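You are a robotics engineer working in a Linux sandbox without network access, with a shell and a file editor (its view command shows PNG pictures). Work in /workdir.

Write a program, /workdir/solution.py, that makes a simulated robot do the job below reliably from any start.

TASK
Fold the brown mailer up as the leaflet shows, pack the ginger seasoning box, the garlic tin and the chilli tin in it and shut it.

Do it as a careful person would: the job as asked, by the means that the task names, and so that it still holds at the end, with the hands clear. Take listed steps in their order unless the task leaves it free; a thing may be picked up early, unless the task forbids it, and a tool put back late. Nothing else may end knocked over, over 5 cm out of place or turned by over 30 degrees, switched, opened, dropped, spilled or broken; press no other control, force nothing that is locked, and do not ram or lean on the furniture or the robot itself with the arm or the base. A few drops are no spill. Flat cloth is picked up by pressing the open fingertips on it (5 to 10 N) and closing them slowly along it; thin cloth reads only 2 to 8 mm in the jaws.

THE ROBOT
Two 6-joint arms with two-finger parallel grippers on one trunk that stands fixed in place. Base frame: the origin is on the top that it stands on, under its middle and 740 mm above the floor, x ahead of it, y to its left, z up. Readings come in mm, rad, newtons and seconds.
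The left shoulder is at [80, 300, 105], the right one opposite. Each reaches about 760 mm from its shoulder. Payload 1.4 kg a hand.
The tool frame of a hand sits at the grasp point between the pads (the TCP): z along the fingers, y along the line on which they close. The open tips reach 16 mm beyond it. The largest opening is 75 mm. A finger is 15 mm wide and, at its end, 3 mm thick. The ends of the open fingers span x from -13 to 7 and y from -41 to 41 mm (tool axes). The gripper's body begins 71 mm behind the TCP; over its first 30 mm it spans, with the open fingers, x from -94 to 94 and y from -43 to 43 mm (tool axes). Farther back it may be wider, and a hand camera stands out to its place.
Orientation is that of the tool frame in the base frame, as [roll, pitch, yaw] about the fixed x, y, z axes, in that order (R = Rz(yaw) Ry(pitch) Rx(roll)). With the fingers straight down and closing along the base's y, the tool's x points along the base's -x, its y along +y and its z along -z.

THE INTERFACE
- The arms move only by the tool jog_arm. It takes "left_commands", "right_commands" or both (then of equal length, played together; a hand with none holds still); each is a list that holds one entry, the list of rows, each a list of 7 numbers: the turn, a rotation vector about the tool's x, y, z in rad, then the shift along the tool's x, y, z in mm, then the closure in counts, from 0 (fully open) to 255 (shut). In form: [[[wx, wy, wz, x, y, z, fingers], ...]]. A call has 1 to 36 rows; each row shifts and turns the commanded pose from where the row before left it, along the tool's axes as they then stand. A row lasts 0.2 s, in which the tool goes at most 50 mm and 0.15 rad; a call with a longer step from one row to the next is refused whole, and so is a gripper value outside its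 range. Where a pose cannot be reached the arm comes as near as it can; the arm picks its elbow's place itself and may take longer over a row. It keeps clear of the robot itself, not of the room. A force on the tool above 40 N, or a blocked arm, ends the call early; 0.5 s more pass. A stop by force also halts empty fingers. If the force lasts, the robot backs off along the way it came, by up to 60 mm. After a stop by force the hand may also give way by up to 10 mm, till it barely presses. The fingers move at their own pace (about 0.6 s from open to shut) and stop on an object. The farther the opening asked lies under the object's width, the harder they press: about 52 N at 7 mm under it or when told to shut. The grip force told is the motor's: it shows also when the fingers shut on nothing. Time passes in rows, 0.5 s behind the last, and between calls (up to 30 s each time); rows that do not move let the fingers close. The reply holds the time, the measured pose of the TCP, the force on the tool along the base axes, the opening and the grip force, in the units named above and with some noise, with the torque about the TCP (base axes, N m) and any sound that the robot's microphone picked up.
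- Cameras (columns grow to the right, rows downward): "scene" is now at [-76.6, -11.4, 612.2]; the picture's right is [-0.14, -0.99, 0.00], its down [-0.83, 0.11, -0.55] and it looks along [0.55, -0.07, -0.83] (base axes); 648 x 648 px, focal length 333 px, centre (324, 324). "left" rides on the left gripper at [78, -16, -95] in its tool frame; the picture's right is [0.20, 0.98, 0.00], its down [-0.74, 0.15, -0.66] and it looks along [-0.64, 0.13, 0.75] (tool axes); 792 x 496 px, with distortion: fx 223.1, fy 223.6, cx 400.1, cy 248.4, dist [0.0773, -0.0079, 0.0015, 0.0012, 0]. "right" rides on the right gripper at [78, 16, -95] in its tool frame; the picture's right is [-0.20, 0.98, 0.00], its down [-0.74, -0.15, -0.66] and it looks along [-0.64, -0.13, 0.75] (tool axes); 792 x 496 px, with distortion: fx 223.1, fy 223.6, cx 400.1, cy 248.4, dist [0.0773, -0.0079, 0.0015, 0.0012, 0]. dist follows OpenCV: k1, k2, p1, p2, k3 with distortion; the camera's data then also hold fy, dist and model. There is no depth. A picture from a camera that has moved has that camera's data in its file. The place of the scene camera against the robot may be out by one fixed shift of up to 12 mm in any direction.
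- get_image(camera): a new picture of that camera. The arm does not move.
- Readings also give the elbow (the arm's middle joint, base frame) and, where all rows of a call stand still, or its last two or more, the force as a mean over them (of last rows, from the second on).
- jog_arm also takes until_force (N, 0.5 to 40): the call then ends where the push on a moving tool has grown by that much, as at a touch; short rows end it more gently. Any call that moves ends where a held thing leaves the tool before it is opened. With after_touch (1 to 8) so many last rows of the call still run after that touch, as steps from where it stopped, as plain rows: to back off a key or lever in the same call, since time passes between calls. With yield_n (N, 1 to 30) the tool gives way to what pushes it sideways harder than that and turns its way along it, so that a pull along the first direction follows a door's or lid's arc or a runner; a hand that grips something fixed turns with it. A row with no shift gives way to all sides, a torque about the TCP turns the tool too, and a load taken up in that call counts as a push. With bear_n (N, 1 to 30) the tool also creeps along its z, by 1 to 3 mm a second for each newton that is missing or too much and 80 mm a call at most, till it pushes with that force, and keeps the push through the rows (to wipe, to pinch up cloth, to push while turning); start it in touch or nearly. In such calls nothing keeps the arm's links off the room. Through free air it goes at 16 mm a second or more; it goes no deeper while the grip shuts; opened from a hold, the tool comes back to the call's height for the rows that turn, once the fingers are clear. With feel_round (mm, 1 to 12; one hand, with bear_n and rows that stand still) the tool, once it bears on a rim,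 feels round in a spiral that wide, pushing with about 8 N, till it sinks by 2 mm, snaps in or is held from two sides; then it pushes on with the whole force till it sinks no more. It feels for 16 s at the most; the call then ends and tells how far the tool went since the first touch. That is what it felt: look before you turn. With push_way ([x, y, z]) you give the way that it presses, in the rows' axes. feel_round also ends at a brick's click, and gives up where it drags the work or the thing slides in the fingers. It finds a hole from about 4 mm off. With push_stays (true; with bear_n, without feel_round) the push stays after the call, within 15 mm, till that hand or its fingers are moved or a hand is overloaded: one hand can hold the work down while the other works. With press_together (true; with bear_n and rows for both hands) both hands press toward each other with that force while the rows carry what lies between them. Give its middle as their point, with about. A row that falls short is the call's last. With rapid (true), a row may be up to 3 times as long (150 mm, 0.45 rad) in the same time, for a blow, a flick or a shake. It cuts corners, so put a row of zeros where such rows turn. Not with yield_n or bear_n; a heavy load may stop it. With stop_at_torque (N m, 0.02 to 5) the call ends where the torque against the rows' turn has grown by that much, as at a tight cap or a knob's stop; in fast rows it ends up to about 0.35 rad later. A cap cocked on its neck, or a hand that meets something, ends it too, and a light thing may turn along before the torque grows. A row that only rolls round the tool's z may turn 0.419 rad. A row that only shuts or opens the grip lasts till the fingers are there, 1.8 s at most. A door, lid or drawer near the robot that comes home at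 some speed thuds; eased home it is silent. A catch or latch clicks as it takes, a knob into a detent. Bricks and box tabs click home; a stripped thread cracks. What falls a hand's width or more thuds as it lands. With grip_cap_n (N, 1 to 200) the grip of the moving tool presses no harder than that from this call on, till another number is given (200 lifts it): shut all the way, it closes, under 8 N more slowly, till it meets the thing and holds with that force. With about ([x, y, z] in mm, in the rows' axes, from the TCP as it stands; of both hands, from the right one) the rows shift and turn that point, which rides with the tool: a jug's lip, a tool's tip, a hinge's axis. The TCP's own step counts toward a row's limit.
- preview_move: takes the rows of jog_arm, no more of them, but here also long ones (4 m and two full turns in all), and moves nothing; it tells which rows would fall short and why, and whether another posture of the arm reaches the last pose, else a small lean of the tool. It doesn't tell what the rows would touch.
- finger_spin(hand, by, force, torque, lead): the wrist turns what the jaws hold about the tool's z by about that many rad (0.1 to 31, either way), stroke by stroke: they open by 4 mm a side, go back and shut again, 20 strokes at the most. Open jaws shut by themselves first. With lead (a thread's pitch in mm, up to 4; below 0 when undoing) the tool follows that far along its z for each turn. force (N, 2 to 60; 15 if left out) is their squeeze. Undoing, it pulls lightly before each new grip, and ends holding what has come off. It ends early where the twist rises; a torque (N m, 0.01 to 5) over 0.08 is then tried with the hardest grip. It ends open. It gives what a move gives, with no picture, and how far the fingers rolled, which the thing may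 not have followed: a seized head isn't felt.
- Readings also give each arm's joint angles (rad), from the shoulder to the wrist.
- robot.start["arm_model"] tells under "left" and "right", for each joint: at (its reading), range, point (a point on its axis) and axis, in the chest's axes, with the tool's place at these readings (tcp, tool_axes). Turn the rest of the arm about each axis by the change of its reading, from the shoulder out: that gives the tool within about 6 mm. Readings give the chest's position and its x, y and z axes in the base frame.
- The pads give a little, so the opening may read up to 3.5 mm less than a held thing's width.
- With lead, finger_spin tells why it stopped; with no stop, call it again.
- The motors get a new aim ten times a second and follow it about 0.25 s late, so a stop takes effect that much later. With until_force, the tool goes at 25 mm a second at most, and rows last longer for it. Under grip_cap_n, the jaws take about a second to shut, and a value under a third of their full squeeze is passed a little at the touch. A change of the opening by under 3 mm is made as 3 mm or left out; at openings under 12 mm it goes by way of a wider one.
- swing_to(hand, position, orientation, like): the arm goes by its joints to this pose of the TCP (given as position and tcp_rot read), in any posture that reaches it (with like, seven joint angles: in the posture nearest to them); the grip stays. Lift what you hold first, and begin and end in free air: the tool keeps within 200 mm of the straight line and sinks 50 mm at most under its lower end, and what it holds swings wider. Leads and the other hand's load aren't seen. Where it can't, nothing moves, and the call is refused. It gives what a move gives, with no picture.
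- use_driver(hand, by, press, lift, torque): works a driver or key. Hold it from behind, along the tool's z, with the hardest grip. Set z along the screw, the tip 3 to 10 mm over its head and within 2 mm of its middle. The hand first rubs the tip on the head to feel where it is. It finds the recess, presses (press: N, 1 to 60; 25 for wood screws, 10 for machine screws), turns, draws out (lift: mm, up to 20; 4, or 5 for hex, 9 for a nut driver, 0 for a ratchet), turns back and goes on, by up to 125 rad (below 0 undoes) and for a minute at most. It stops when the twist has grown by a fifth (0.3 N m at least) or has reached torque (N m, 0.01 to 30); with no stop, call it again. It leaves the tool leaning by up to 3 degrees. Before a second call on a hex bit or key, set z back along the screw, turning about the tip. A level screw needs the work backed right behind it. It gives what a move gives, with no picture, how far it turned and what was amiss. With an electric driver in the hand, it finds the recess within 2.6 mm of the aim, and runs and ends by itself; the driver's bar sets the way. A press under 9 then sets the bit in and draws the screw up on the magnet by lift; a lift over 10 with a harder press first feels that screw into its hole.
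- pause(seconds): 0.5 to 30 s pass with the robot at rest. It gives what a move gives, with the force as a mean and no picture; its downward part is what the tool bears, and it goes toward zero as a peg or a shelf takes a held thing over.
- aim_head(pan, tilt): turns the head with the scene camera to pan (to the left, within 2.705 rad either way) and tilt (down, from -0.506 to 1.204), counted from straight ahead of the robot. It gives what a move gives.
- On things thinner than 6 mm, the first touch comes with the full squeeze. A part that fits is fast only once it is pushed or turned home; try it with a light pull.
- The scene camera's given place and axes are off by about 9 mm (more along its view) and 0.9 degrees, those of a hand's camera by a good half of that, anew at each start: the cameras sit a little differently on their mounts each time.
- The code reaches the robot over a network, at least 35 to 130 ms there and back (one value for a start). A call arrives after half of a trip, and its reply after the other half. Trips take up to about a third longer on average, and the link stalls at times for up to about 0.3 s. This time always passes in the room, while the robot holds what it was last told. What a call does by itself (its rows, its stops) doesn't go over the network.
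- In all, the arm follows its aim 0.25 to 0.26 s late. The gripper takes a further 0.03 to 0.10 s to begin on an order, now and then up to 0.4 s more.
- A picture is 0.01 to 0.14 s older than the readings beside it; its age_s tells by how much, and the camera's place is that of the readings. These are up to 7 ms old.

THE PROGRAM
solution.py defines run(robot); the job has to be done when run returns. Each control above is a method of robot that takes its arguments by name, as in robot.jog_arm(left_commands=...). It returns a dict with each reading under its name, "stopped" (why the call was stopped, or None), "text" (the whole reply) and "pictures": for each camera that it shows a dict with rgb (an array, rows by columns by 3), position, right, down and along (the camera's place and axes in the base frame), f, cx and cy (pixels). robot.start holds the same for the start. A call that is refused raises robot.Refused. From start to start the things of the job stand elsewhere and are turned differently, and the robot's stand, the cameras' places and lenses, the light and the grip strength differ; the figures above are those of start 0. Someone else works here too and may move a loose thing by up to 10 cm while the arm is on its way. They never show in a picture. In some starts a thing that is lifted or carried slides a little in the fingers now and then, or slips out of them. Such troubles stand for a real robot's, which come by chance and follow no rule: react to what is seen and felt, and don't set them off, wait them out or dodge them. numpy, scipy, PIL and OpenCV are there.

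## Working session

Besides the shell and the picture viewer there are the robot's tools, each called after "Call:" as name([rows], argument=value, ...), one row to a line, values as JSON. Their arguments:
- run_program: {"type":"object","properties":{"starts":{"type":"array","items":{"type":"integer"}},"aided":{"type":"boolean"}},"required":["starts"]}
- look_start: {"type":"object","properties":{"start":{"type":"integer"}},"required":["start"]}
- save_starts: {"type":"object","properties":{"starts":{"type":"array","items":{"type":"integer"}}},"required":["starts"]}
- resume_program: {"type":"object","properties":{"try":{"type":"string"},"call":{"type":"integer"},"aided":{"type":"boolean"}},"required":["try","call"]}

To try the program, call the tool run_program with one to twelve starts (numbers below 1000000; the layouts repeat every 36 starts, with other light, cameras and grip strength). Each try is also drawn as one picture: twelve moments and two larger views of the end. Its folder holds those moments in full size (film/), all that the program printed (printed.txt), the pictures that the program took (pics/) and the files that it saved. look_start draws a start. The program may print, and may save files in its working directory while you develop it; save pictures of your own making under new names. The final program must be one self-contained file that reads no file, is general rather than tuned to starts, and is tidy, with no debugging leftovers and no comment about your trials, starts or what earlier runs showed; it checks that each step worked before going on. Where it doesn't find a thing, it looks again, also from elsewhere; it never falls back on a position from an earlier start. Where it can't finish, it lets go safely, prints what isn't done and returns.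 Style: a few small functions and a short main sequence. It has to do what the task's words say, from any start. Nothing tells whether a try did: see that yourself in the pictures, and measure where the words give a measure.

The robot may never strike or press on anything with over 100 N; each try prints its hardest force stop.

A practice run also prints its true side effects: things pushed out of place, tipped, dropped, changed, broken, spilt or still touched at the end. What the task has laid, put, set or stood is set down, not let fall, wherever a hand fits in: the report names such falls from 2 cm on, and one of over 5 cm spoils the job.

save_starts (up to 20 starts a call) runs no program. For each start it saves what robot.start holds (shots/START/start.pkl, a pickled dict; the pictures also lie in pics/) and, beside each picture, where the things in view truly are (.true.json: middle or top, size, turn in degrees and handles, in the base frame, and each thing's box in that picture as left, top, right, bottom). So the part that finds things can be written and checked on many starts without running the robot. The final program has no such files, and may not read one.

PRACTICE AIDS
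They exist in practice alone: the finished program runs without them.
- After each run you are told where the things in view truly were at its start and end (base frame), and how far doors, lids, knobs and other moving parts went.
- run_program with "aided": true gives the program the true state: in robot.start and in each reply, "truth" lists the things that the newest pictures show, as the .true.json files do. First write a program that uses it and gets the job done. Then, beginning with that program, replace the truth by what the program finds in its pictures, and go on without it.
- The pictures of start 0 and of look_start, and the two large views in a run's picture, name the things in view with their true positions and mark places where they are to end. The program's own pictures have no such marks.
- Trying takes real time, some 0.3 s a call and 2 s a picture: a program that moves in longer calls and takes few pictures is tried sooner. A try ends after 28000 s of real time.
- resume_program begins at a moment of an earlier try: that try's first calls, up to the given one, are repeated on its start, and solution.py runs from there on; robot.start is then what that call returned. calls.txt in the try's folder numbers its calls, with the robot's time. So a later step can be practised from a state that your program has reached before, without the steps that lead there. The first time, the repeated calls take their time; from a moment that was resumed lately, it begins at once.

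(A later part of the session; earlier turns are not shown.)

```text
truly, parts that move: brown mailer front wall turns from 90 (shut) to 0 (open) degrees: 0 at the start, 0 to 107.5 on the way, 53.8 at the end; brown mailer right front ear turns from 90 (shut) to 0 (open) degrees: -0 at the start, -0 to -0 on the way, 0 at the end; brown mailer left front ear turns from 90 (shut) to 0 (open) degrees: -0 at the start, -0 to -0 on the way, -0 at the end; brown mailer right outer wall turns from 90 (shut) to 0 (open) degrees: -0 at the start, -0 to 0.7 on the way, 0 at the end; brown mailer left outer wall turns from 90 (shut) to 0 (open) degrees: -0 at the start, -0 to 0.8 on the way, 0.1 at the end; brown mailer right inner wall turns from 90 (shut) to 0 (open) degrees: 0 at the start, -0.1 to 0 on the way, -0 at the end; brown mailer back wall turns from 90 (shut) to 0 (open) degrees: -0 at the start, -0.7 to 1.2 on the way, 0 at the end; brown mailer left wall top turns from 90 (shut) to 0 (open) degrees: 0 at the start, -0.1 to 0 on the way, -0 at the end
FAILED lay_out 200 the blank does not get to the place for folding

start 39: the program ran to its end; ended at 188 s after 203 calls; force stops 0; side effects: none; picture: runs/046_start39/film.png
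truly, at the start (base frame, mm): brown mailer middle [241.0, 168.0, 2.0], turned 107.0 degrees; ginger seasoning box middle [1.0, 601.0, 17.0], turned -100.0 degrees; brown mailer inside top [237.0, 167.0, 3.0], turned 107.0 degrees; garlic tin middle [89.0, 585.0, 17.0], turned -100.0 degrees; chilli tin middle [178.0, 569.0, 17.0], turned -100.0 degrees; brown mailer right front ear middle [290.0, 308.0, 2.0], turned to -0.0 degrees (shut 90.0, open 0.0); brown mailer front wall middle [325.0, 193.0, 2.0], turned to 0.0 degrees (shut 90.0, open 0.0); brown mailer right outer wall middle [204.0, 293.0, 2.0], turned to -0.0 degrees (shut 90.0, open 0.0); brown mailer right wall top middle [194.0, 326.0, 2.0], turned to 0.0 degrees (shut 90.0, open 0.0); brown mailer left front ear middle [359.0, 78.0, 2.0], turned to -0.0 degrees (shut 90.0, open 0.0); brown mailer right inner wall middle [184.0, 359.0, 2.0], turned to 0.0 degrees (shut 90.0, open 0.0); brown mailer right back ear middle [124.0, 258.0, 2.0], turned to 0.0 degrees (shut 90.0, open 0.0); brown mailer left outer wall middle [278.0, 43.0, 2.0], turned to -0.0 degrees (shut 90.0, open 0.0); brown mailer back wall middle [157.0, 143.0, 2.0], turned to -0.0 degrees (shut 90.0, open 0.0); brown mailer left inner wall middle [298.0, -23.0, 2.0], turned to 0.0 degrees (shut 90.0, open 0.0); brown mailer left wall top middle [288.0, 10.0, 2.0], turned to 0.0 degrees (shut 90.0, open 0.0)
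truly, at the end (base frame, mm): brown mailer middle [296.0, -25.0, 2.0], turned -119.0 degrees; ginger seasoning box middle [1.0, 601.0, 17.0], turned -100.0 degrees; brown mailer inside top [300.0, -27.0, 3.0], turned -119.0 degrees; garlic tin middle [89.0, 585.0, 17.0], turned -100.0 degrees; chilli tin middle [178.0, 569.0, 17.0], turned -100.0 degrees; brown mailer front wall middle [230.0, 11.0, 27.0], turned to 53.1 degrees (shut 90.0, open 0.0); brown mailer left front ear middle [289.0, 116.0, 26.0], turned to -0.0 degrees (shut 90.0, open 0.0); brown mailer right front ear middle [173.0, -94.0, 26.0], turned to 0.0 degrees (shut 90.0, open 0.0); brown mailer left outer wall middle [359.0, 89.0, 2.0], turned to 0.0 degrees (shut 90.0, open 0.0); brown mailer left wall top middle [376.0, 120.0, 2.0], turned to 0.0 degrees (shut 90.0, open 0.0); brown mailer back wall middle [374.0, -67.0, 2.0], turned to -0.1 degrees (shut 90.0, open 0.0); brown mailer right outer wall middle [234.0, -139.0, 2.0], turned to 0.0 degrees (shut 90.0, open 0.0); brown mailer left inner wall middle [392.0, 150.0, 2.0], turned to 0.0 degrees (shut 90.0, open 0.0); brown mailer left back ear middle [430.0, 38.0, 2.0], turned to 0.4 degrees (shut 90.0, open 0.0); brown mailer right wall top middle [217.0, -169.0, 2.0], turned to -0.0 degrees (shut 90.0, open 0.0); brown mailer right back ear middle [315.0, -172.0, 2.0], turned to 0.2 degrees (shut 90.0, open 0.0)
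truly, parts that move: brown mailer right front ear turns from 90 (shut) to 0 (open) degrees: -0 at the start, -0 to -0 on the way, 0 at the end; brown mailer front wall turns from 90 (shut) to 0 (open) degrees: 0 at the start, 0 to 106.9 on the way, 53.1 at the end; brown mailer right outer wall turns from 90 (shut) to 0 (open) degrees: -0 at the start, -0 to 0.8 on the way, 0 at the end; brown mailer right wall top turns from 90 (shut) to 0 (open) degrees: 0 at the start, -0.1 to 0 on the way, -0 at the end; brown mailer left front ear turns from 90 (shut) to 0 (open) degrees: -0 at the start, -0 to -0 on the way, -0 at the end; brown mailer right inner wall turns from 90 (shut) to 0 (open) degrees: 0 at the start, 0 to 0 on the way, -0 at the end; brown mailer right back ear turns from 90 (shut) to 0 (open) degrees: 0 at the start, 0 to 0.2 on the way, 0.2 at the end; brown mailer left outer wall turns from 90 (shut) to 0 (open) degrees: -0 at the start, -0 to 0.5 on the way, 0 at the end
FAILED lay_out 203 the blank does not get to the place for folding

start 57: the program ran to its end; ended at 179 s after 202 calls; force stops 1, the hardest at 40 N; side effects: none; picture: runs/046_start57/film.png
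truly, at the start (base frame, mm): brown mailer middle [212.0, 38.0, 2.0], turned 127.0 degrees; ginger seasoning box middle [291.0, 302.0, 17.0], turned 28.0 degrees; brown mailer inside top [209.0, 35.0, 3.0], turned 127.0 degrees; garlic tin middle [249.0, 382.0, 17.0], turned 28.0 degrees; chilli tin middle [207.0, 462.0, 17.0], turned 28.0 degrees; white prep board middle [249.0, 382.0, 4.0], turned 28.0 degrees; brown mailer left inner wall middle [332.0, -122.0, 2.0], turned to 0.0 degrees (shut 90.0, open 0.0); brown mailer right front ear middle [209.0, 186.0, 2.0], turned to -0.0 degrees (shut 90.0, open 0.0); brown mailer left wall top middle [311.0, -94.0, 2.0], turned to 0.0 degrees (shut 90.0, open 0.0); brown mailer front wall middle [282.0, 90.0, 2.0], turned to 0.0 degrees (shut 90.0, open 0.0); brown mailer left outer wall middle [290.0, -66.0, 2.0], turned to -0.0 degrees (shut 90.0, open 0.0); brown mailer left back ear middle [215.0, -110.0, 2.0], turned to 0.0 degrees (shut 90.0, open 0.0); brown mailer left front ear middle [354.0, -6.0, 2.0], turned to -0.0 degrees (shut 90.0, open 0.0); brown mailer left lid wing middle [139.0, -156.0, 2.0], turned to 0.0 degrees (shut 90.0, open 0.0); brown mailer right outer wall middle [134.0, 141.0, 2.0], turned to -0.0 degrees (shut 90.0, open 0.0); brown mailer right wall top middle [113.0, 169.0, 2.0], turned to 0.0 degrees (shut 90.0, open 0.0)
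truly, at the end (base frame, mm): brown mailer middle [293.0, -28.0, 2.0], turned -120.0 degrees; ginger seasoning box middle [291.0, 302.0, 17.0], turned 28.0 degrees; brown mailer inside top [297.0, -30.0, 3.0], turned -120.0 degrees; garlic tin middle [249.0, 382.0, 17.0], turned 28.0 degrees; brown mailer front wall middle [229.0, 10.0, 27.0], turned to 53.9 degrees (shut 90.0, open 0.0); brown mailer left front ear middle [289.0, 113.0, 26.0], turned to 0.0 degrees (shut 90.0, open 0.0); brown mailer right front ear middle [169.0, -94.0, 26.0], turned to 0.0 degrees (shut 90.0, open 0.0); brown mailer left outer wall middle [359.0, 85.0, 2.0], turned to 0.0 degrees (shut 90.0, open 0.0); brown mailer left wall top middle [376.0, 115.0, 2.0], turned to -0.0 degrees (shut 90.0, open 0.0); brown mailer right outer wall middle [228.0, -140.0, 2.0], turned to 0.1 degrees (shut 90.0, open 0.0); brown mailer back wall middle [370.0, -72.0, 2.0], turned to 0.1 degrees (shut 90.0, open 0.0); brown mailer left inner wall middle [393.0, 144.0, 2.0], turned to -0.0 degrees (shut 90.0, open 0.0); brown mailer left back ear middle [429.0, 32.0, 2.0], turned to 0.3 degrees (shut 90.0, open 0.0); brown mailer right wall top middle [211.0, -170.0, 2.0], turned to 0.0 degrees (shut 90.0, open 0.0); brown mailer right back ear middle [308.0, -175.0, 2.0], turned to 0.4 degrees (shut 90.0, open 0.0); brown mailer right inner wall middle [193.0, -200.0, 2.0], turned to -0.0 degrees (shut 90.0, open 0.0)
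truly, parts that move: brown mailer left inner wall turns from 90 (shut) to 0 (open) degrees: 0 at the start, -0.2 to 0 on the way, -0 at the end; brown mailer right front ear turns from 90 (shut) to 0 (open) degrees: -0 at the start, -0 to -0 on the way, 0 at the end; brown mailer left wall top turns from 90 (shut) to 0 (open) degrees: 0 at the start, -0.2 to 0 on the way, -0 at the end; brown mailer front wall turns from 90 (shut) to 0 (open) degrees: 0 at the start, 0 to 107.8 on the way, 53.9 at the end; brown mailer left outer wall turns from 90 (shut) to 0 (open) degrees: -0 at the start, -0 to 0.4 on the way, 0 at the end; brown mailer left back ear turns from 90 (shut) to 0 (open) degrees: 0 at the start, 0 to 0.3 on the way, 0.3 at the end; brown mailer left front ear turns from 90 (shut) to 0 (open) degrees: -0 at the start, -0 to -0 on the way, 0 at the end; brown mailer left lid wing turns from 90 (shut) to 0 (open) degrees: 0 at the start, 0 to 0 on the way, 0 at the end
FAILED lay_out 202 the blank does not get to the place for folding

start 69: the program ran to its end; ended at 183 s after 126 calls; force stops 2, the hardest at 40 N; side effects: none; picture: runs/046_start69/film.png
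truly, at the start (base frame, mm): brown mailer middle [225.0, 160.0, 2.0], turned 56.0 degrees; ginger seasoning box middle [228.0, 547.0, 17.0], turned 103.0 degrees; brown mailer inside top [222.0, 162.0, 3.0], turned 56.0 degrees; garlic tin middle [140.0, 526.0, 17.0], turned 103.0 degrees; chilli tin middle [52.0, 506.0, 17.0], turned 103.0 degrees; brown mailer right inner wall middle [338.0, 324.0, 2.0], turned to 0.0 degrees (shut 90.0, open 0.0); brown mailer right wall top middle [318.0, 296.0, 2.0], turned to 0.0 degrees (shut 90.0, open 0.0); brown mailer right front ear middle [364.0, 210.0, 2.0], turned to -0.0 degrees (shut 90.0, open 0.0); brown mailer right outer wall middle [299.0, 267.0, 2.0], turned to -0.0 degrees (shut 90.0, open 0.0); brown mailer right back ear middle [221.0, 308.0, 2.0], turned to 0.0 degrees (shut 90.0, open 0.0); brown mailer front wall middle [298.0, 111.0, 2.0], turned to 0.0 degrees (shut 90.0, open 0.0); brown mailer back wall middle [152.0, 210.0, 2.0], turned to -0.0 degrees (shut 90.0, open 0.0); brown mailer lid middle [81.0, 258.0, 2.0], turned to -0.0 degrees (shut 90.0, open 0.0); brown mailer left front ear middle [229.0, 12.0, 2.0], turned to -0.0 degrees (shut 90.0, open 0.0); white prep board middle [140.0, 526.0, 4.0], turned 103.0 degrees; brown mailer left outer wall middle [152.0, 53.0, 2.0], turned to -0.0 degrees (shut 90.0, open 0.0)
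truly, at the end (base frame, mm): brown mailer middle [181.0, 184.0, 2.0], turned 60.0 degrees; ginger seasoning box middle [228.0, 547.0, 17.0], turned 103.0 degrees; brown mailer inside top [177.0, 186.0, 3.0], turned 60.0 degrees; garlic tin middle [140.0, 526.0, 17.0], turned 103.0 degrees; chilli tin middle [52.0, 506.0, 17.0], turned 103.0 degrees; brown mailer front wall middle [253.0, 143.0, 17.0], turned to 30.1 degrees (shut 90.0, open 0.0); brown mailer left front ear middle [193.0, 39.0, 17.0], turned to 1.1 degrees (shut 90.0, open 0.0); brown mailer left outer wall middle [116.0, 71.0, 2.0], turned to 0.2 degrees (shut 90.0, open 0.0); brown mailer left wall top middle [99.0, 41.0, 2.0], turned to -0.2 degrees (shut 90.0, open 0.0); brown mailer right front ear middle [312.0, 247.0, 17.0], turned to 0.4 degrees (shut 90.0, open 0.0); brown mailer left inner wall middle [82.0, 11.0, 2.0], turned to -0.2 degrees (shut 90.0, open 0.0); brown mailer back wall middle [104.0, 228.0, 2.0], turned to -0.1 degrees (shut 90.0, open 0.0); brown mailer left back ear middle [46.0, 123.0, 2.0], turned to 0.1 degrees (shut 90.0, open 0.0); brown mailer right outer wall middle [245.0, 297.0, 2.0], turned to 0.2 degrees (shut 90.0, open 0.0); brown mailer right wall top middle [263.0, 327.0, 2.0], turned to -0.2 degrees (shut 90.0, open 0.0); brown mailer right back ear middle [165.0, 331.0, 2.0], turned to 0.3 degrees (shut 90.0, open 0.0)
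truly, parts that move: brown mailer right inner wall turns from 90 (shut) to 0 (open) degrees: 0 at the start, -0.1 to 0 on the way, -0.1 at the end; brown mailer right wall top turns from 90 (shut) to 0 (open) degrees: 0 at the start, -0.2 to 0 on the way, -0.2 at the end; brown mailer right front ear turns from 90 (shut) to 0 (open) degrees: -0 at the start, -0 to 0.4 on the way, 0.4 at the end; brown mailer right outer wall turns from 90 (shut) to 0 (open) degrees: -0 at the start, -0 to 1 on the way, 0.2 at the end; brown mailer right back ear turns from 90 (shut) to 0 (open) degrees: 0 at the start, 0 to 0.3 on the way, 0.3 at the end; brown mailer front wall turns from 90 (shut) to 0 (open) degrees: 0 at the start, 0 to 65.3 on the way, 30.1 at the end; brown mailer back wall turns from 90 (shut) to 0 (open) degrees: -0 at the start, -2.7 to -0 on the way, -0.1 at the end; brown mailer lid turns from 90 (shut) to 0 (open) degrees: -0 at the start, -1.6 to 0.1 on the way, 0.1 at the end
FAILED lay_out 126 the front wall will not rise

start 36: the program ran to its end; ended at 129 s after 121 calls; force stops 0; side effects: kit board was pushed out of place; picture: runs/046_start36/film.png
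truly, at the start (base frame, mm): brown mailer middle [301.0, -265.0, 2.0], turned 104.0 degrees; ginger seasoning box middle [303.0, 116.0, 17.0], turned 104.0 degrees; brown mailer inside top [298.0, -266.0, 3.0], turned 104.0 degrees; garlic tin middle [216.0, 94.0, 17.0], turned 104.0 degrees; chilli tin middle [128.0, 72.0, 17.0], turned 104.0 degrees; brown mailer front wall middle [387.0, -243.0, 2.0], turned to 0.0 degrees (shut 90.0, open 0.0); brown mailer left front ear middle [415.0, -360.0, 2.0], turned to -0.0 degrees (shut 90.0, open 0.0); brown mailer left outer wall middle [333.0, -391.0, 2.0], turned to -0.0 degrees (shut 90.0, open 0.0); brown mailer left wall top middle [342.0, -425.0, 2.0], turned to 0.0 degrees (shut 90.0, open 0.0); brown mailer left inner wall middle [350.0, -458.0, 2.0], turned to 0.0 degrees (shut 90.0, open 0.0); brown mailer right front ear middle [356.0, -127.0, 2.0], turned to -0.0 degrees (shut 90.0, open 0.0); brown mailer back wall middle [216.0, -286.0, 2.0], turned to -0.0 degrees (shut 90.0, open 0.0); brown mailer left back ear middle [247.0, -402.0, 2.0], turned to 0.0 degrees (shut 90.0, open 0.0); brown mailer right outer wall middle [270.0, -139.0, 2.0], turned to -0.0 degrees (shut 90.0, open 0.0); brown mailer right wall top middle [261.0, -105.0, 2.0], turned to 0.0 degrees (shut 90.0, open 0.0); brown mailer right back ear middle [188.0, -169.0, 2.0], turned to 0.0 degrees (shut 90.0, open 0.0)
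truly, at the end (base frame, mm): brown mailer middle [301.0, -265.0, 2.0], turned 104.0 degrees; ginger seasoning box middle [386.0, 284.0, 17.0], turned 101.0 degrees; brown mailer inside top [298.0, -266.0, 3.0], turned 104.0 degrees; garlic tin middle [298.0, 273.0, 17.0], turned 108.0 degrees; chilli tin middle [211.0, 249.0, 17.0], turned 101.0 degrees; white prep board middle [299.0, 266.0, 4.0], turned 101.0 degrees; brown mailer back wall middle [216.0, -286.0, 2.0], turned to -0.0 degrees (shut 90.0, open 0.0); brown mailer left outer wall middle [333.0, -391.0, 2.0], turned to -0.0 degrees (shut 90.0, open 0.0); brown mailer front wall middle [387.0, -243.0, 2.0], turned to 0.0 degrees (shut 90.0, open 0.0); brown mailer left back ear middle [247.0, -402.0, 2.0], turned to 0.0 degrees (shut 90.0, open 0.0); brown mailer left front ear middle [415.0, -360.0, 2.0], turned to -0.0 degrees (shut 90.0, open 0.0); brown mailer left wall top middle [342.0, -425.0, 2.0], turned to 0.0 degrees (shut 90.0, open 0.0); brown mailer left inner wall middle [350.0, -458.0, 2.0], turned to 0.0 degrees (shut 90.0, open 0.0); brown mailer right outer wall middle [270.0, -139.0, 2.0], turned to -0.0 degrees (shut 90.0, open 0.0); brown mailer lid middle [132.0, -307.0, 2.0], turned to -0.0 degrees (shut 90.0, open 0.0); brown mailer right back ear middle [188.0, -169.0, 2.0], turned to 0.0 degrees (shut 90.0, open 0.0)
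truly, parts that move: brown mailer front wall turns from 90 (shut) to 0 (open) degrees: 0 at the start, 0 to 0 on the way, 0 at the end; brown mailer left front ear turns from 90 (shut) to 0 (open) degrees: -0 at the start, -0 to -0 on the way, -0 at the end; brown mailer left outer wall turns from 90 (shut) to 0 (open) degrees: -0 at the start, -0 to -0 on the way, -0 at the end; brown mailer left wall top turns from 90 (shut) to 0 (open) degrees: 0 at the start, 0 to 0 on the way, 0 at the end; brown mailer left inner wall turns from 90 (shut) to 0 (open) degrees: 0 at the start, 0 to 0 on the way, 0 at the end; brown mailer right front ear turns from 90 (shut) to 0 (open) degrees: -0 at the start, -0 to -0 on the way, -0 at the end; brown mailer back wall turns from 90 (shut) to 0 (open) degrees: -0 at the start, -0 to -0 on the way, -0 at the end; brown mailer left back ear turns from 90 (shut) to 0 (open) degrees: 0 at the start, 0 to 0 on the way, 0 at the end
FAILED make_room 121 the board will not slide

start 52: the program ran to its end; ended at 127 s after 123 calls; force stops 0; side effects: kit board was pushed out of place; picture: runs/046_start52/film.png
truly, at the start (base frame, mm): brown mailer middle [214.0, -196.0, 2.0], turned 117.0 degrees; ginger seasoning box middle [216.0, 158.0, 17.0], turned 92.0 degrees; brown mailer inside top [210.0, -198.0, 3.0], turned 117.0 degrees; garlic tin middle [126.0, 155.0, 17.0], turned 92.0 degrees; chilli tin middle [36.0, 152.0, 17.0], turned 92.0 degrees; brown mailer left front ear middle [345.0, -265.0, 2.0], turned to -0.0 degrees (shut 90.0, open 0.0); brown mailer left wall top middle [288.0, -344.0, 2.0], turned to 0.0 degrees (shut 90.0, open 0.0); brown mailer left inner wall middle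 [303.0, -374.0, 2.0], turned to 0.0 degrees (shut 90.0, open 0.0); brown mailer left outer wall middle [272.0, -312.0, 2.0], turned to -0.0 degrees (shut 90.0, open 0.0); brown mailer front wall middle [292.0, -157.0, 2.0], turned to 0.0 degrees (shut 90.0, open 0.0); brown mailer left back ear middle [190.0, -342.0, 2.0], turned to 0.0 degrees (shut 90.0, open 0.0); brown mailer back wall middle [135.0, -236.0, 2.0], turned to -0.0 degrees (shut 90.0, open 0.0); brown mailer right front ear middle [237.0, -50.0, 2.0], turned to -0.0 degrees (shut 90.0, open 0.0); white prep board middle [126.0, 155.0, 4.0], turned 92.0 degrees; brown mailer right outer wall middle [155.0, -80.0, 2.0], turned to -0.0 degrees (shut 90.0, open 0.0); brown mailer lid middle [58.0, -274.0, 2.0], turned to -0.0 degrees (shut 90.0, open 0.0)
truly, at the end (base frame, mm): brown mailer middle [214.0, -196.0, 2.0], turned 117.0 degrees; ginger seasoning box middle [346.0, 234.0, 17.0], turned 87.0 degrees; brown mailer inside top [210.0, -198.0, 3.0], turned 117.0 degrees; garlic tin middle [256.0, 242.0, 17.0], turned 95.0 degrees; chilli tin middle [165.0, 241.0, 17.0], turned 87.0 degrees; white prep board middle [256.0, 238.0, 4.0], turned 87.0 degrees; brown mailer left outer wall middle [272.0, -312.0, 2.0], turned to -0.0 degrees (shut 90.0, open 0.0); brown mailer left wall top middle [288.0, -344.0, 2.0], turned to 0.0 degrees (shut 90.0, open 0.0); brown mailer left front ear middle [345.0, -265.0, 2.0], turned to -0.0 degrees (shut 90.0, open 0.0); brown mailer left inner wall middle [303.0, -374.0, 2.0], turned to 0.0 degrees (shut 90.0, open 0.0); brown mailer left back ear middle [190.0, -342.0, 2.0], turned to 0.0 degrees (shut 90.0, open 0.0); brown mailer front wall middle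 [292.0, -157.0, 2.0], turned to 0.0 degrees (shut 90.0, open 0.0); brown mailer back wall middle [135.0, -236.0, 2.0], turned to -0.0 degrees (shut 90.0, open 0.0); brown mailer right inner wall middle [124.0, -18.0, 2.0], turned to 0.0 degrees (shut 90.0, open 0.0); brown mailer right front ear middle [237.0, -50.0, 2.0], turned to -0.0 degrees (shut 90.0, open 0.0); brown mailer right wall top middle [140.0, -49.0, 2.0], turned to 0.0 degrees (shut 90.0, open 0.0)
truly, parts that move: brown mailer left front ear turns from 90 (shut) to 0 (open) degrees: -0 at the start, -0 to -0 on the way, -0 at the end; brown mailer left wall top turns from 90 (shut) to 0 (open) degrees: 0 at the start, 0 to 0 on the way, 0 at the end; brown mailer left inner wall turns from 90 (shut) to 0 (open) degrees: 0 at the start, 0 to 0 on the way, 0 at the end; brown mailer left outer wall turns from 90 (shut) to 0 (open) degrees: -0 at the start, -0 to -0 on the way, -0 at the end; brown mailer front wall turns from 90 (shut) to 0 (open) degrees: 0 at the start, 0 to 0 on the way, 0 at the end; brown mailer left back ear turns from 90 (shut) to 0 (open) degrees: 0 at the start, 0 to 0 on the way, 0 at the end; brown mailer back wall turns from 90 (shut) to 0 (open) degrees: -0 at the start, -0 to -0 on the way, -0 at the end; brown mailer right front ear turns from 90 (shut) to 0 (open) degrees: -0 at the start, -0 to -0 on the way, -0 at the end
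FAILED make_room 123 the board will not slide

start 60: the program ran to its end; ended at 280 s after 209 calls; force stops 0; side effects: kit board was pushed out of place; picture: runs/046_start60/film.png
truly, at the start (base frame, mm): brown mailer middle [273.0, -168.0, 2.0], turned 65.0 degrees; ginger seasoning box middle [240.0, 275.0, 17.0], turned 172.0 degrees; brown mailer inside top [269.0, -167.0, 3.0], turned 65.0 degrees; garlic tin middle [227.0, 186.0, 17.0], turned 172.0 degrees; chilli tin middle [214.0, 97.0, 17.0], turned 172.0 degrees; brown mailer left front ear middle [302.0, -313.0, 2.0], turned to -0.0 degrees (shut 90.0, open 0.0); brown mailer front wall middle [353.0, -205.0, 2.0], turned to 0.0 degrees (shut 90.0, open 0.0); brown mailer left outer wall middle [219.0, -286.0, 2.0], turned to -0.0 degrees (shut 90.0, open 0.0); white prep board middle [227.0, 186.0, 4.0], turned 172.0 degrees; brown mailer left wall top middle [204.0, -318.0, 2.0], turned to 0.0 degrees (shut 90.0, open 0.0); brown mailer right front ear middle [402.0, -95.0, 2.0], turned to -0.0 degrees (shut 90.0, open 0.0); brown mailer left inner wall middle [190.0, -349.0, 2.0], turned to 0.0 degrees (shut 90.0, open 0.0); brown mailer right outer wall middle [327.0, -50.0, 2.0], turned to -0.0 degrees (shut 90.0, open 0.0); brown mailer left back ear middle [144.0, -241.0, 2.0], turned to 0.0 degrees (shut 90.0, open 0.0); brown mailer back wall middle [193.0, -131.0, 2.0], turned to -0.0 degrees (shut 90.0, open 0.0); brown mailer right inner wall middle [356.0, 13.0, 2.0], turned to 0.0 degrees (shut 90.0, open 0.0)
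truly, at the end (base frame, mm): brown mailer middle [257.0, -73.0, 2.0], turned 64.0 degrees; ginger seasoning box middle [329.0, 420.0, 17.0], turned 173.0 degrees; brown mailer inside top [253.0, -71.0, 3.0], turned 64.0 degrees; garlic tin middle [318.0, 319.0, 17.0], turned 177.0 degrees; chilli tin middle [312.0, 230.0, 17.0], turned 177.0 degrees; brown mailer front wall middle [324.0, -106.0, 27.0], turned to 53.4 degrees (shut 90.0, open 0.0); brown mailer left front ear middle [270.0, -213.0, 26.0], turned to 0.0 degrees (shut 90.0, open 0.0); brown mailer right front ear middle [376.0, 2.0, 26.0], turned to -0.0 degrees (shut 90.0, open 0.0); brown mailer left outer wall middle [199.0, -189.0, 2.0], turned to 0.1 degrees (shut 90.0, open 0.0); brown mailer left wall top middle [183.0, -220.0, 2.0], turned to -0.0 degrees (shut 90.0, open 0.0); brown mailer back wall middle [177.0, -34.0, 2.0], turned to -0.0 degrees (shut 90.0, open 0.0); brown mailer right outer wall middle [314.0, 44.0, 2.0], turned to 0.0 degrees (shut 90.0, open 0.0); brown mailer left inner wall middle [168.0, -251.0, 2.0], turned to 0.0 degrees (shut 90.0, open 0.0); brown mailer left back ear middle [126.0, -142.0, 2.0], turned to 0.3 degrees (shut 90.0, open 0.0); brown mailer right wall top middle [330.0, 75.0, 2.0], turned to 0.0 degrees (shut 90.0, open 0.0); brown mailer right back ear middle [232.0, 73.0, 2.0], turned to 0.3 degrees (shut 90.0, open 0.0)
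truly, parts that move: brown mailer left front ear turns from 90 (shut) to 0 (open) degrees: -0 at the start, -0 to -0 on the way, 0 at the end; brown mailer front wall turns from 90 (shut) to 0 (open) degrees: 0 at the start, 0 to 106.9 on the way, 53.4 at the end; brown mailer left outer wall turns from 90 (shut) to 0 (open) degrees: -0 at the start, -0 to 0.5 on the way, 0.1 at the end; brown mailer left wall top turns from 90 (shut) to 0 (open) degrees: 0 at the start, 0 to 0 on the way, -0 at the end; brown mailer right front ear turns from 90 (shut) to 0 (open) degrees: -0 at the start, -0 to -0 on the way, -0 at the end; brown mailer left inner wall turns from 90 (shut) to 0 (open) degrees: 0 at the start, 0 to 0 on the way, 0 at the end; brown mailer right outer wall turns from 90 (shut) to 0 (open) degrees: -0 at the start, -0 to 0.4 on the way, 0 at the end; brown mailer left back ear turns from 90 (shut) to 0 (open) degrees: 0 at the start, 0 to 0.3 on the way, 0.3 at the end
FAILED lay_out 209 the blank does not get to the place for folding

start 42: the program ran to its end; ended at 100 s after 98 calls; force stops 0; side effects: kit board was pushed out of place; picture: runs/046_start42/film.png
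truly, at the start (base frame, mm): brown mailer middle [261.0, -268.0, 2.0], turned 123.0 degrees; ginger seasoning box middle [379.0, 46.0, 17.0], turned 93.0 degrees; brown mailer inside top [257.0, -270.0, 3.0], turned 123.0 degrees; garlic tin middle [289.0, 41.0, 17.0], turned 93.0 degrees; chilli tin middle [199.0, 35.0, 17.0], turned 93.0 degrees; brown mailer left front ear middle [399.0, -321.0, 2.0], turned to -0.0 degrees (shut 90.0, open 0.0); brown mailer front wall middle [334.0, -220.0, 2.0], turned to 0.0 degrees (shut 90.0, open 0.0); brown mailer left outer wall middle [332.0, -377.0, 2.0], turned to -0.0 degrees (shut 90.0, open 0.0); brown mailer left wall top middle [351.0, -406.0, 2.0], turned to 0.0 degrees (shut 90.0, open 0.0); brown mailer left inner wall middle [370.0, -435.0, 2.0], turned to 0.0 degrees (shut 90.0, open 0.0); brown mailer left back ear middle [254.0, -416.0, 2.0], turned to 0.0 degrees (shut 90.0, open 0.0); brown mailer back wall middle [187.0, -316.0, 2.0], turned to -0.0 degrees (shut 90.0, open 0.0); brown mailer right front ear middle [267.0, -120.0, 2.0], turned to -0.0 degrees (shut 90.0, open 0.0); brown mailer right outer wall middle [189.0, -159.0, 2.0], turned to -0.0 degrees (shut 90.0, open 0.0); brown mailer left lid wing middle [175.0, -456.0, 2.0], turned to 0.0 degrees (shut 90.0, open 0.0); white prep board middle [289.0, 41.0, 4.0], turned 93.0 degrees
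truly, at the end (base frame, mm): brown mailer middle [261.0, -268.0, 2.0], turned 123.0 degrees; ginger seasoning box middle [385.0, 144.0, 17.0], turned 90.0 degrees; brown mailer inside top [257.0, -270.0, 3.0], turned 123.0 degrees; garlic tin middle [283.0, 181.0, 17.0], turned 124.0 degrees; chilli tin middle [205.0, 145.0, 17.0], turned 90.0 degrees; white prep board middle [295.0, 145.0, 4.0], turned 90.0 degrees; brown mailer front wall middle [334.0, -220.0, 2.0], turned to 0.0 degrees (shut 90.0, open 0.0); brown mailer left outer wall middle [332.0, -377.0, 2.0], turned to -0.0 degrees (shut 90.0, open 0.0); brown mailer left front ear middle [399.0, -321.0, 2.0], turned to -0.0 degrees (shut 90.0, open 0.0); brown mailer back wall middle [187.0, -316.0, 2.0], turned to -0.0 degrees (shut 90.0, open 0.0); brown mailer left wall top middle [351.0, -406.0, 2.0], turned to 0.0 degrees (shut 90.0, open 0.0); brown mailer left back ear middle [254.0, -416.0, 2.0], turned to 0.0 degrees (shut 90.0, open 0.0); brown mailer left inner wall middle [370.0, -435.0, 2.0], turned to 0.0 degrees (shut 90.0, open 0.0); brown mailer right outer wall middle [189.0, -159.0, 2.0], turned to -0.0 degrees (shut 90.0, open 0.0); brown mailer right front ear middle [267.0, -120.0, 2.0], turned to -0.0 degrees (shut 90.0, open 0.0); brown mailer right back ear middle [123.0, -215.0, 2.0], turned to 0.0 degrees (shut 90.0, open 0.0)
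truly, parts that move: brown mailer left front ear turns from 90 (shut) to 0 (open) degrees: -0 at the start, -0 to -0 on the way, -0 at the end; brown mailer front wall turns from 90 (shut) to 0 (open) degrees: 0 at the start, 0 to 0 on the way, 0 at the end; brown mailer left outer wall turns from 90 (shut) to 0 (open) degrees: -0 at the start, -0 to -0 on the way, -0 at the end; brown mailer left wall top turns from 90 (shut) to 0 (open) degrees: 0 at the start, 0 to 0 on the way, 0 at the end; brown mailer left inner wall turns from 90 (shut) to 0 (open) degrees: 0 at the start, 0 to 0 on the way, 0 at the end; brown mailer left back ear turns from 90 (shut) to 0 (open) degrees: 0 at the start, 0 to 0 on the way, 0 at the end; brown mailer back wall turns from 90 (shut) to 0 (open) degrees: -0 at the start, -0 to -0 on the way, -0 at the end; brown mailer right front ear turns from 90 (shut) to 0 (open) degrees: -0 at the start, -0 to -0 on the way, -0 at the end
FAILED make_room 98 the board is not to be seen

start 50: the program ran to its end; ended at 118 s after 119 calls; force stops 0; side effects: kit board was pushed out of place; picture: runs/046_start50/film.png
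truly, at the start (base frame, mm): brown mailer middle [259.0, -182.0, 2.0], turned 58.0 degrees; ginger seasoning box middle [112.0, 122.0, 17.0], turned -87.0 degrees; brown mailer inside top [256.0, -180.0, 3.0], turned 58.0 degrees; garlic tin middle [202.0, 127.0, 17.0], turned -87.0 degrees; chilli tin middle [292.0, 132.0, 17.0], turned -87.0 degrees; brown mailer front wall middle [333.0, -229.0, 2.0], turned to 0.0 degrees (shut 90.0, open 0.0); brown mailer left front ear middle [268.0, -330.0, 2.0], turned to -0.0 degrees (shut 90.0, open 0.0); brown mailer right front ear middle [397.0, -127.0, 2.0], turned to -0.0 degrees (shut 90.0, open 0.0); brown mailer left outer wall middle [190.0, -292.0, 2.0], turned to -0.0 degrees (shut 90.0, open 0.0); brown mailer left wall top middle [171.0, -321.0, 2.0], turned to 0.0 degrees (shut 90.0, open 0.0); brown mailer right outer wall middle [329.0, -72.0, 2.0], turned to -0.0 degrees (shut 90.0, open 0.0); brown mailer left inner wall middle [153.0, -350.0, 2.0], turned to 0.0 degrees (shut 90.0, open 0.0); white prep board middle [202.0, 127.0, 4.0], turned -87.0 degrees; brown mailer right wall top middle [347.0, -43.0, 2.0], turned to 0.0 degrees (shut 90.0, open 0.0); brown mailer back wall middle [185.0, -135.0, 2.0], turned to -0.0 degrees (shut 90.0, open 0.0); brown mailer left back ear middle [122.0, -237.0, 2.0], turned to 0.0 degrees (shut 90.0, open 0.0)
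truly, at the end (base frame, mm): brown mailer middle [259.0, -182.0, 2.0], turned 58.0 degrees; ginger seasoning box middle [212.0, 248.0, 17.0], turned -90.0 degrees; brown mailer inside top [256.0, -180.0, 3.0], turned 58.0 degrees; garlic tin middle [302.0, 248.0, 17.0], turned -90.0 degrees; chilli tin middle [392.0, 247.0, 17.0], turned -91.0 degrees; white prep board middle [302.0, 248.0, 4.0], turned -90.0 degrees; brown mailer left front ear middle [268.0, -330.0, 2.0], turned to -0.0 degrees (shut 90.0, open 0.0); brown mailer front wall middle [333.0, -229.0, 2.0], turned to 0.0 degrees (shut 90.0, open 0.0); brown mailer left outer wall middle [190.0, -292.0, 2.0], turned to -0.0 degrees (shut 90.0, open 0.0); brown mailer left wall top middle [171.0, -321.0, 2.0], turned to 0.0 degrees (shut 90.0, open 0.0); brown mailer left inner wall middle [153.0, -350.0, 2.0], turned to 0.0 degrees (shut 90.0, open 0.0); brown mailer right lid wing middle [170.0, 5.0, 2.0], turned to 0.0 degrees (shut 90.0, open 0.0); brown mailer left back ear middle [122.0, -237.0, 2.0], turned to 0.0 degrees (shut 90.0, open 0.0); brown mailer right inner wall middle [366.0, -14.0, 2.0], turned to 0.0 degrees (shut 90.0, open 0.0); brown mailer right back ear middle [250.0, -34.0, 2.0], turned to 0.0 degrees (shut 90.0, open 0.0); brown mailer back wall middle [185.0, -135.0, 2.0], turned to -0.0 degrees (shut 90.0, open 0.0)
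truly, parts that move: brown mailer front wall turns from 90 (shut) to 0 (open) degrees: 0 at the start, 0 to 0 on the way, 0 at the end; brown mailer left front ear turns from 90 (shut) to 0 (open) degrees: -0 at the start, -0 to -0 on the way, -0 at the end; brown mailer right front ear turns from 90 (shut) to 0 (open) degrees: -0 at the start, -0 to -0 on the way, -0 at the end; brown mailer left outer wall turns from 90 (shut) to 0 (open) degrees: -0 at the start, -0 to -0 on the way, -0 at the end; brown mailer left wall top turns from 90 (shut) to 0 (open) degrees: 0 at the start, 0 to 0 on the way, 0 at the end; brown mailer right outer wall turns from 90 (shut) to 0 (open) degrees: -0 at the start, -0 to -0 on the way, -0 at the end; brown mailer left inner wall turns from 90 (shut) to 0 (open) degrees: 0 at the start, 0 to 0 on the way, 0 at the end; brown mailer right wall top turns from 90 (shut) to 0 (open) degrees: 0 at the start, 0 to 0 on the way, 0 at the end
FAILED make_room 119 the board will not slide

start 68: the program ran to its end; ended at 554 s after 336 calls; force stops 3, the hardest at 41 N; side effects: kit board was pushed out of place; kit box front is still touched; picture: runs/046_start68/film.png
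truly, at the start (base frame, mm): brown mailer middle [206.0, -220.0, 2.0], turned 91.0 degrees; ginger seasoning box middle [222.0, 102.0, 17.0], turned -21.0 degrees; brown mailer inside top [202.0, -220.0, 3.0], turned 91.0 degrees; garlic tin middle [254.0, 186.0, 17.0], turned -21.0 degrees; chilli tin middle [286.0, 270.0, 17.0], turned -21.0 degrees; brown mailer left front ear middle [295.0, -339.0, 2.0], turned to -0.0 degrees (shut 90.0, open 0.0); brown mailer front wall middle [294.0, -219.0, 2.0], turned to 0.0 degrees (shut 90.0, open 0.0); white prep board middle [254.0, 186.0, 4.0], turned -21.0 degrees; brown mailer left outer wall middle [208.0, -350.0, 2.0], turned to -0.0 degrees (shut 90.0, open 0.0); brown mailer left wall top middle [208.0, -385.0, 2.0], turned to 0.0 degrees (shut 90.0, open 0.0); brown mailer right front ear middle [292.0, -99.0, 2.0], turned to -0.0 degrees (shut 90.0, open 0.0); brown mailer left inner wall middle [209.0, -419.0, 2.0], turned to 0.0 degrees (shut 90.0, open 0.0); brown mailer right outer wall middle [205.0, -90.0, 2.0], turned to -0.0 degrees (shut 90.0, open 0.0); brown mailer back wall middle [118.0, -221.0, 2.0], turned to -0.0 degrees (shut 90.0, open 0.0); brown mailer right wall top middle [205.0, -55.0, 2.0], turned to 0.0 degrees (shut 90.0, open 0.0); brown mailer right inner wall middle [204.0, -21.0, 2.0], turned to 0.0 degrees (shut 90.0, open 0.0)
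truly, at the end (base frame, mm): brown mailer middle [301.0, -72.0, 2.0], turned -90.0 degrees; ginger seasoning box middle [278.0, 242.0, 17.0], turned -21.0 degrees; brown mailer inside top [305.0, -72.0, 3.0], turned -90.0 degrees; garlic tin middle [310.0, 326.0, 17.0], turned -21.0 degrees; chilli tin middle [342.0, 410.0, 17.0], turned -21.0 degrees; brown mailer right front ear middle [259.0, -167.0, 38.0], turned to 91.8 degrees (shut 90.0, open 0.0); brown mailer front wall middle [234.0, -73.0, 31.0], turned to 71.0 degrees (shut 90.0, open 0.0); brown mailer right outer wall middle [302.0, -202.0, 2.0], turned to 0.9 degrees (shut 90.0, open 0.0); brown mailer right back ear middle [340.0, -170.0, 36.0], turned to 83.7 degrees (shut 90.0, open 0.0); brown mailer back wall middle [364.0, -72.0, 33.0], turned to 78.4 degrees (shut 90.0, open 0.0); brown mailer left front ear middle [258.0, 21.0, 38.0], turned to 94.2 degrees (shut 90.0, open 0.0); brown mailer right inner wall middle [303.0, -270.0, 13.0], turned to 18.5 degrees (shut 90.0, open 0.0); brown mailer right lid wing middle [381.0, -182.0, 118.0], turned to 0.2 degrees (shut 90.0, open 0.0); brown mailer lid middle [380.0, -72.0, 117.0], turned to 1.3 degrees (shut 90.0, open 0.0); white prep board middle [310.0, 326.0, 4.0], turned -21.0 degrees; brown mailer left back ear middle [339.0, 28.0, 36.0], turned to 79.4 degrees (shut 90.0, open 0.0)
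truly, parts that move: brown mailer left front ear turns from 90 (shut) to 0 (open) degrees: -0 at the start, -0 to 160.4 on the way, 94.2 at the end; brown mailer front wall turns from 90 (shut) to 0 (open) degrees: 0 at the start, 0 to 105.7 on the way, 71 at the end; brown mailer left outer wall turns from 90 (shut) to 0 (open) degrees: -0 at the start, -0.2 to 1.2 on the way, 0.4 at the end; brown mailer left wall top turns from 90 (shut) to 0 (open) degrees: 0 at the start, -0.9 to 1 on the way, 0.2 at the end; brown mailer right front ear turns from 90 (shut) to 0 (open) degrees: -0 at the start, -0 to 157.1 on the way, 91.8 at the end; brown mailer left inner wall turns from 90 (shut) to 0 (open) degrees: 0 at the start, 0 to 38 on the way, 13.2 at the end; brown mailer right outer wall turns from 90 (shut) to 0 (open) degrees: -0 at the start, -0.2 to 1.1 on the way, 0.9 at the end; brown mailer back wall turns from 90 (shut) to 0 (open) degrees: -0 at the start, -0.2 to 142.4 on the way, 78.4 at the end
FAILED roll_sides 336 the back will not fold
```

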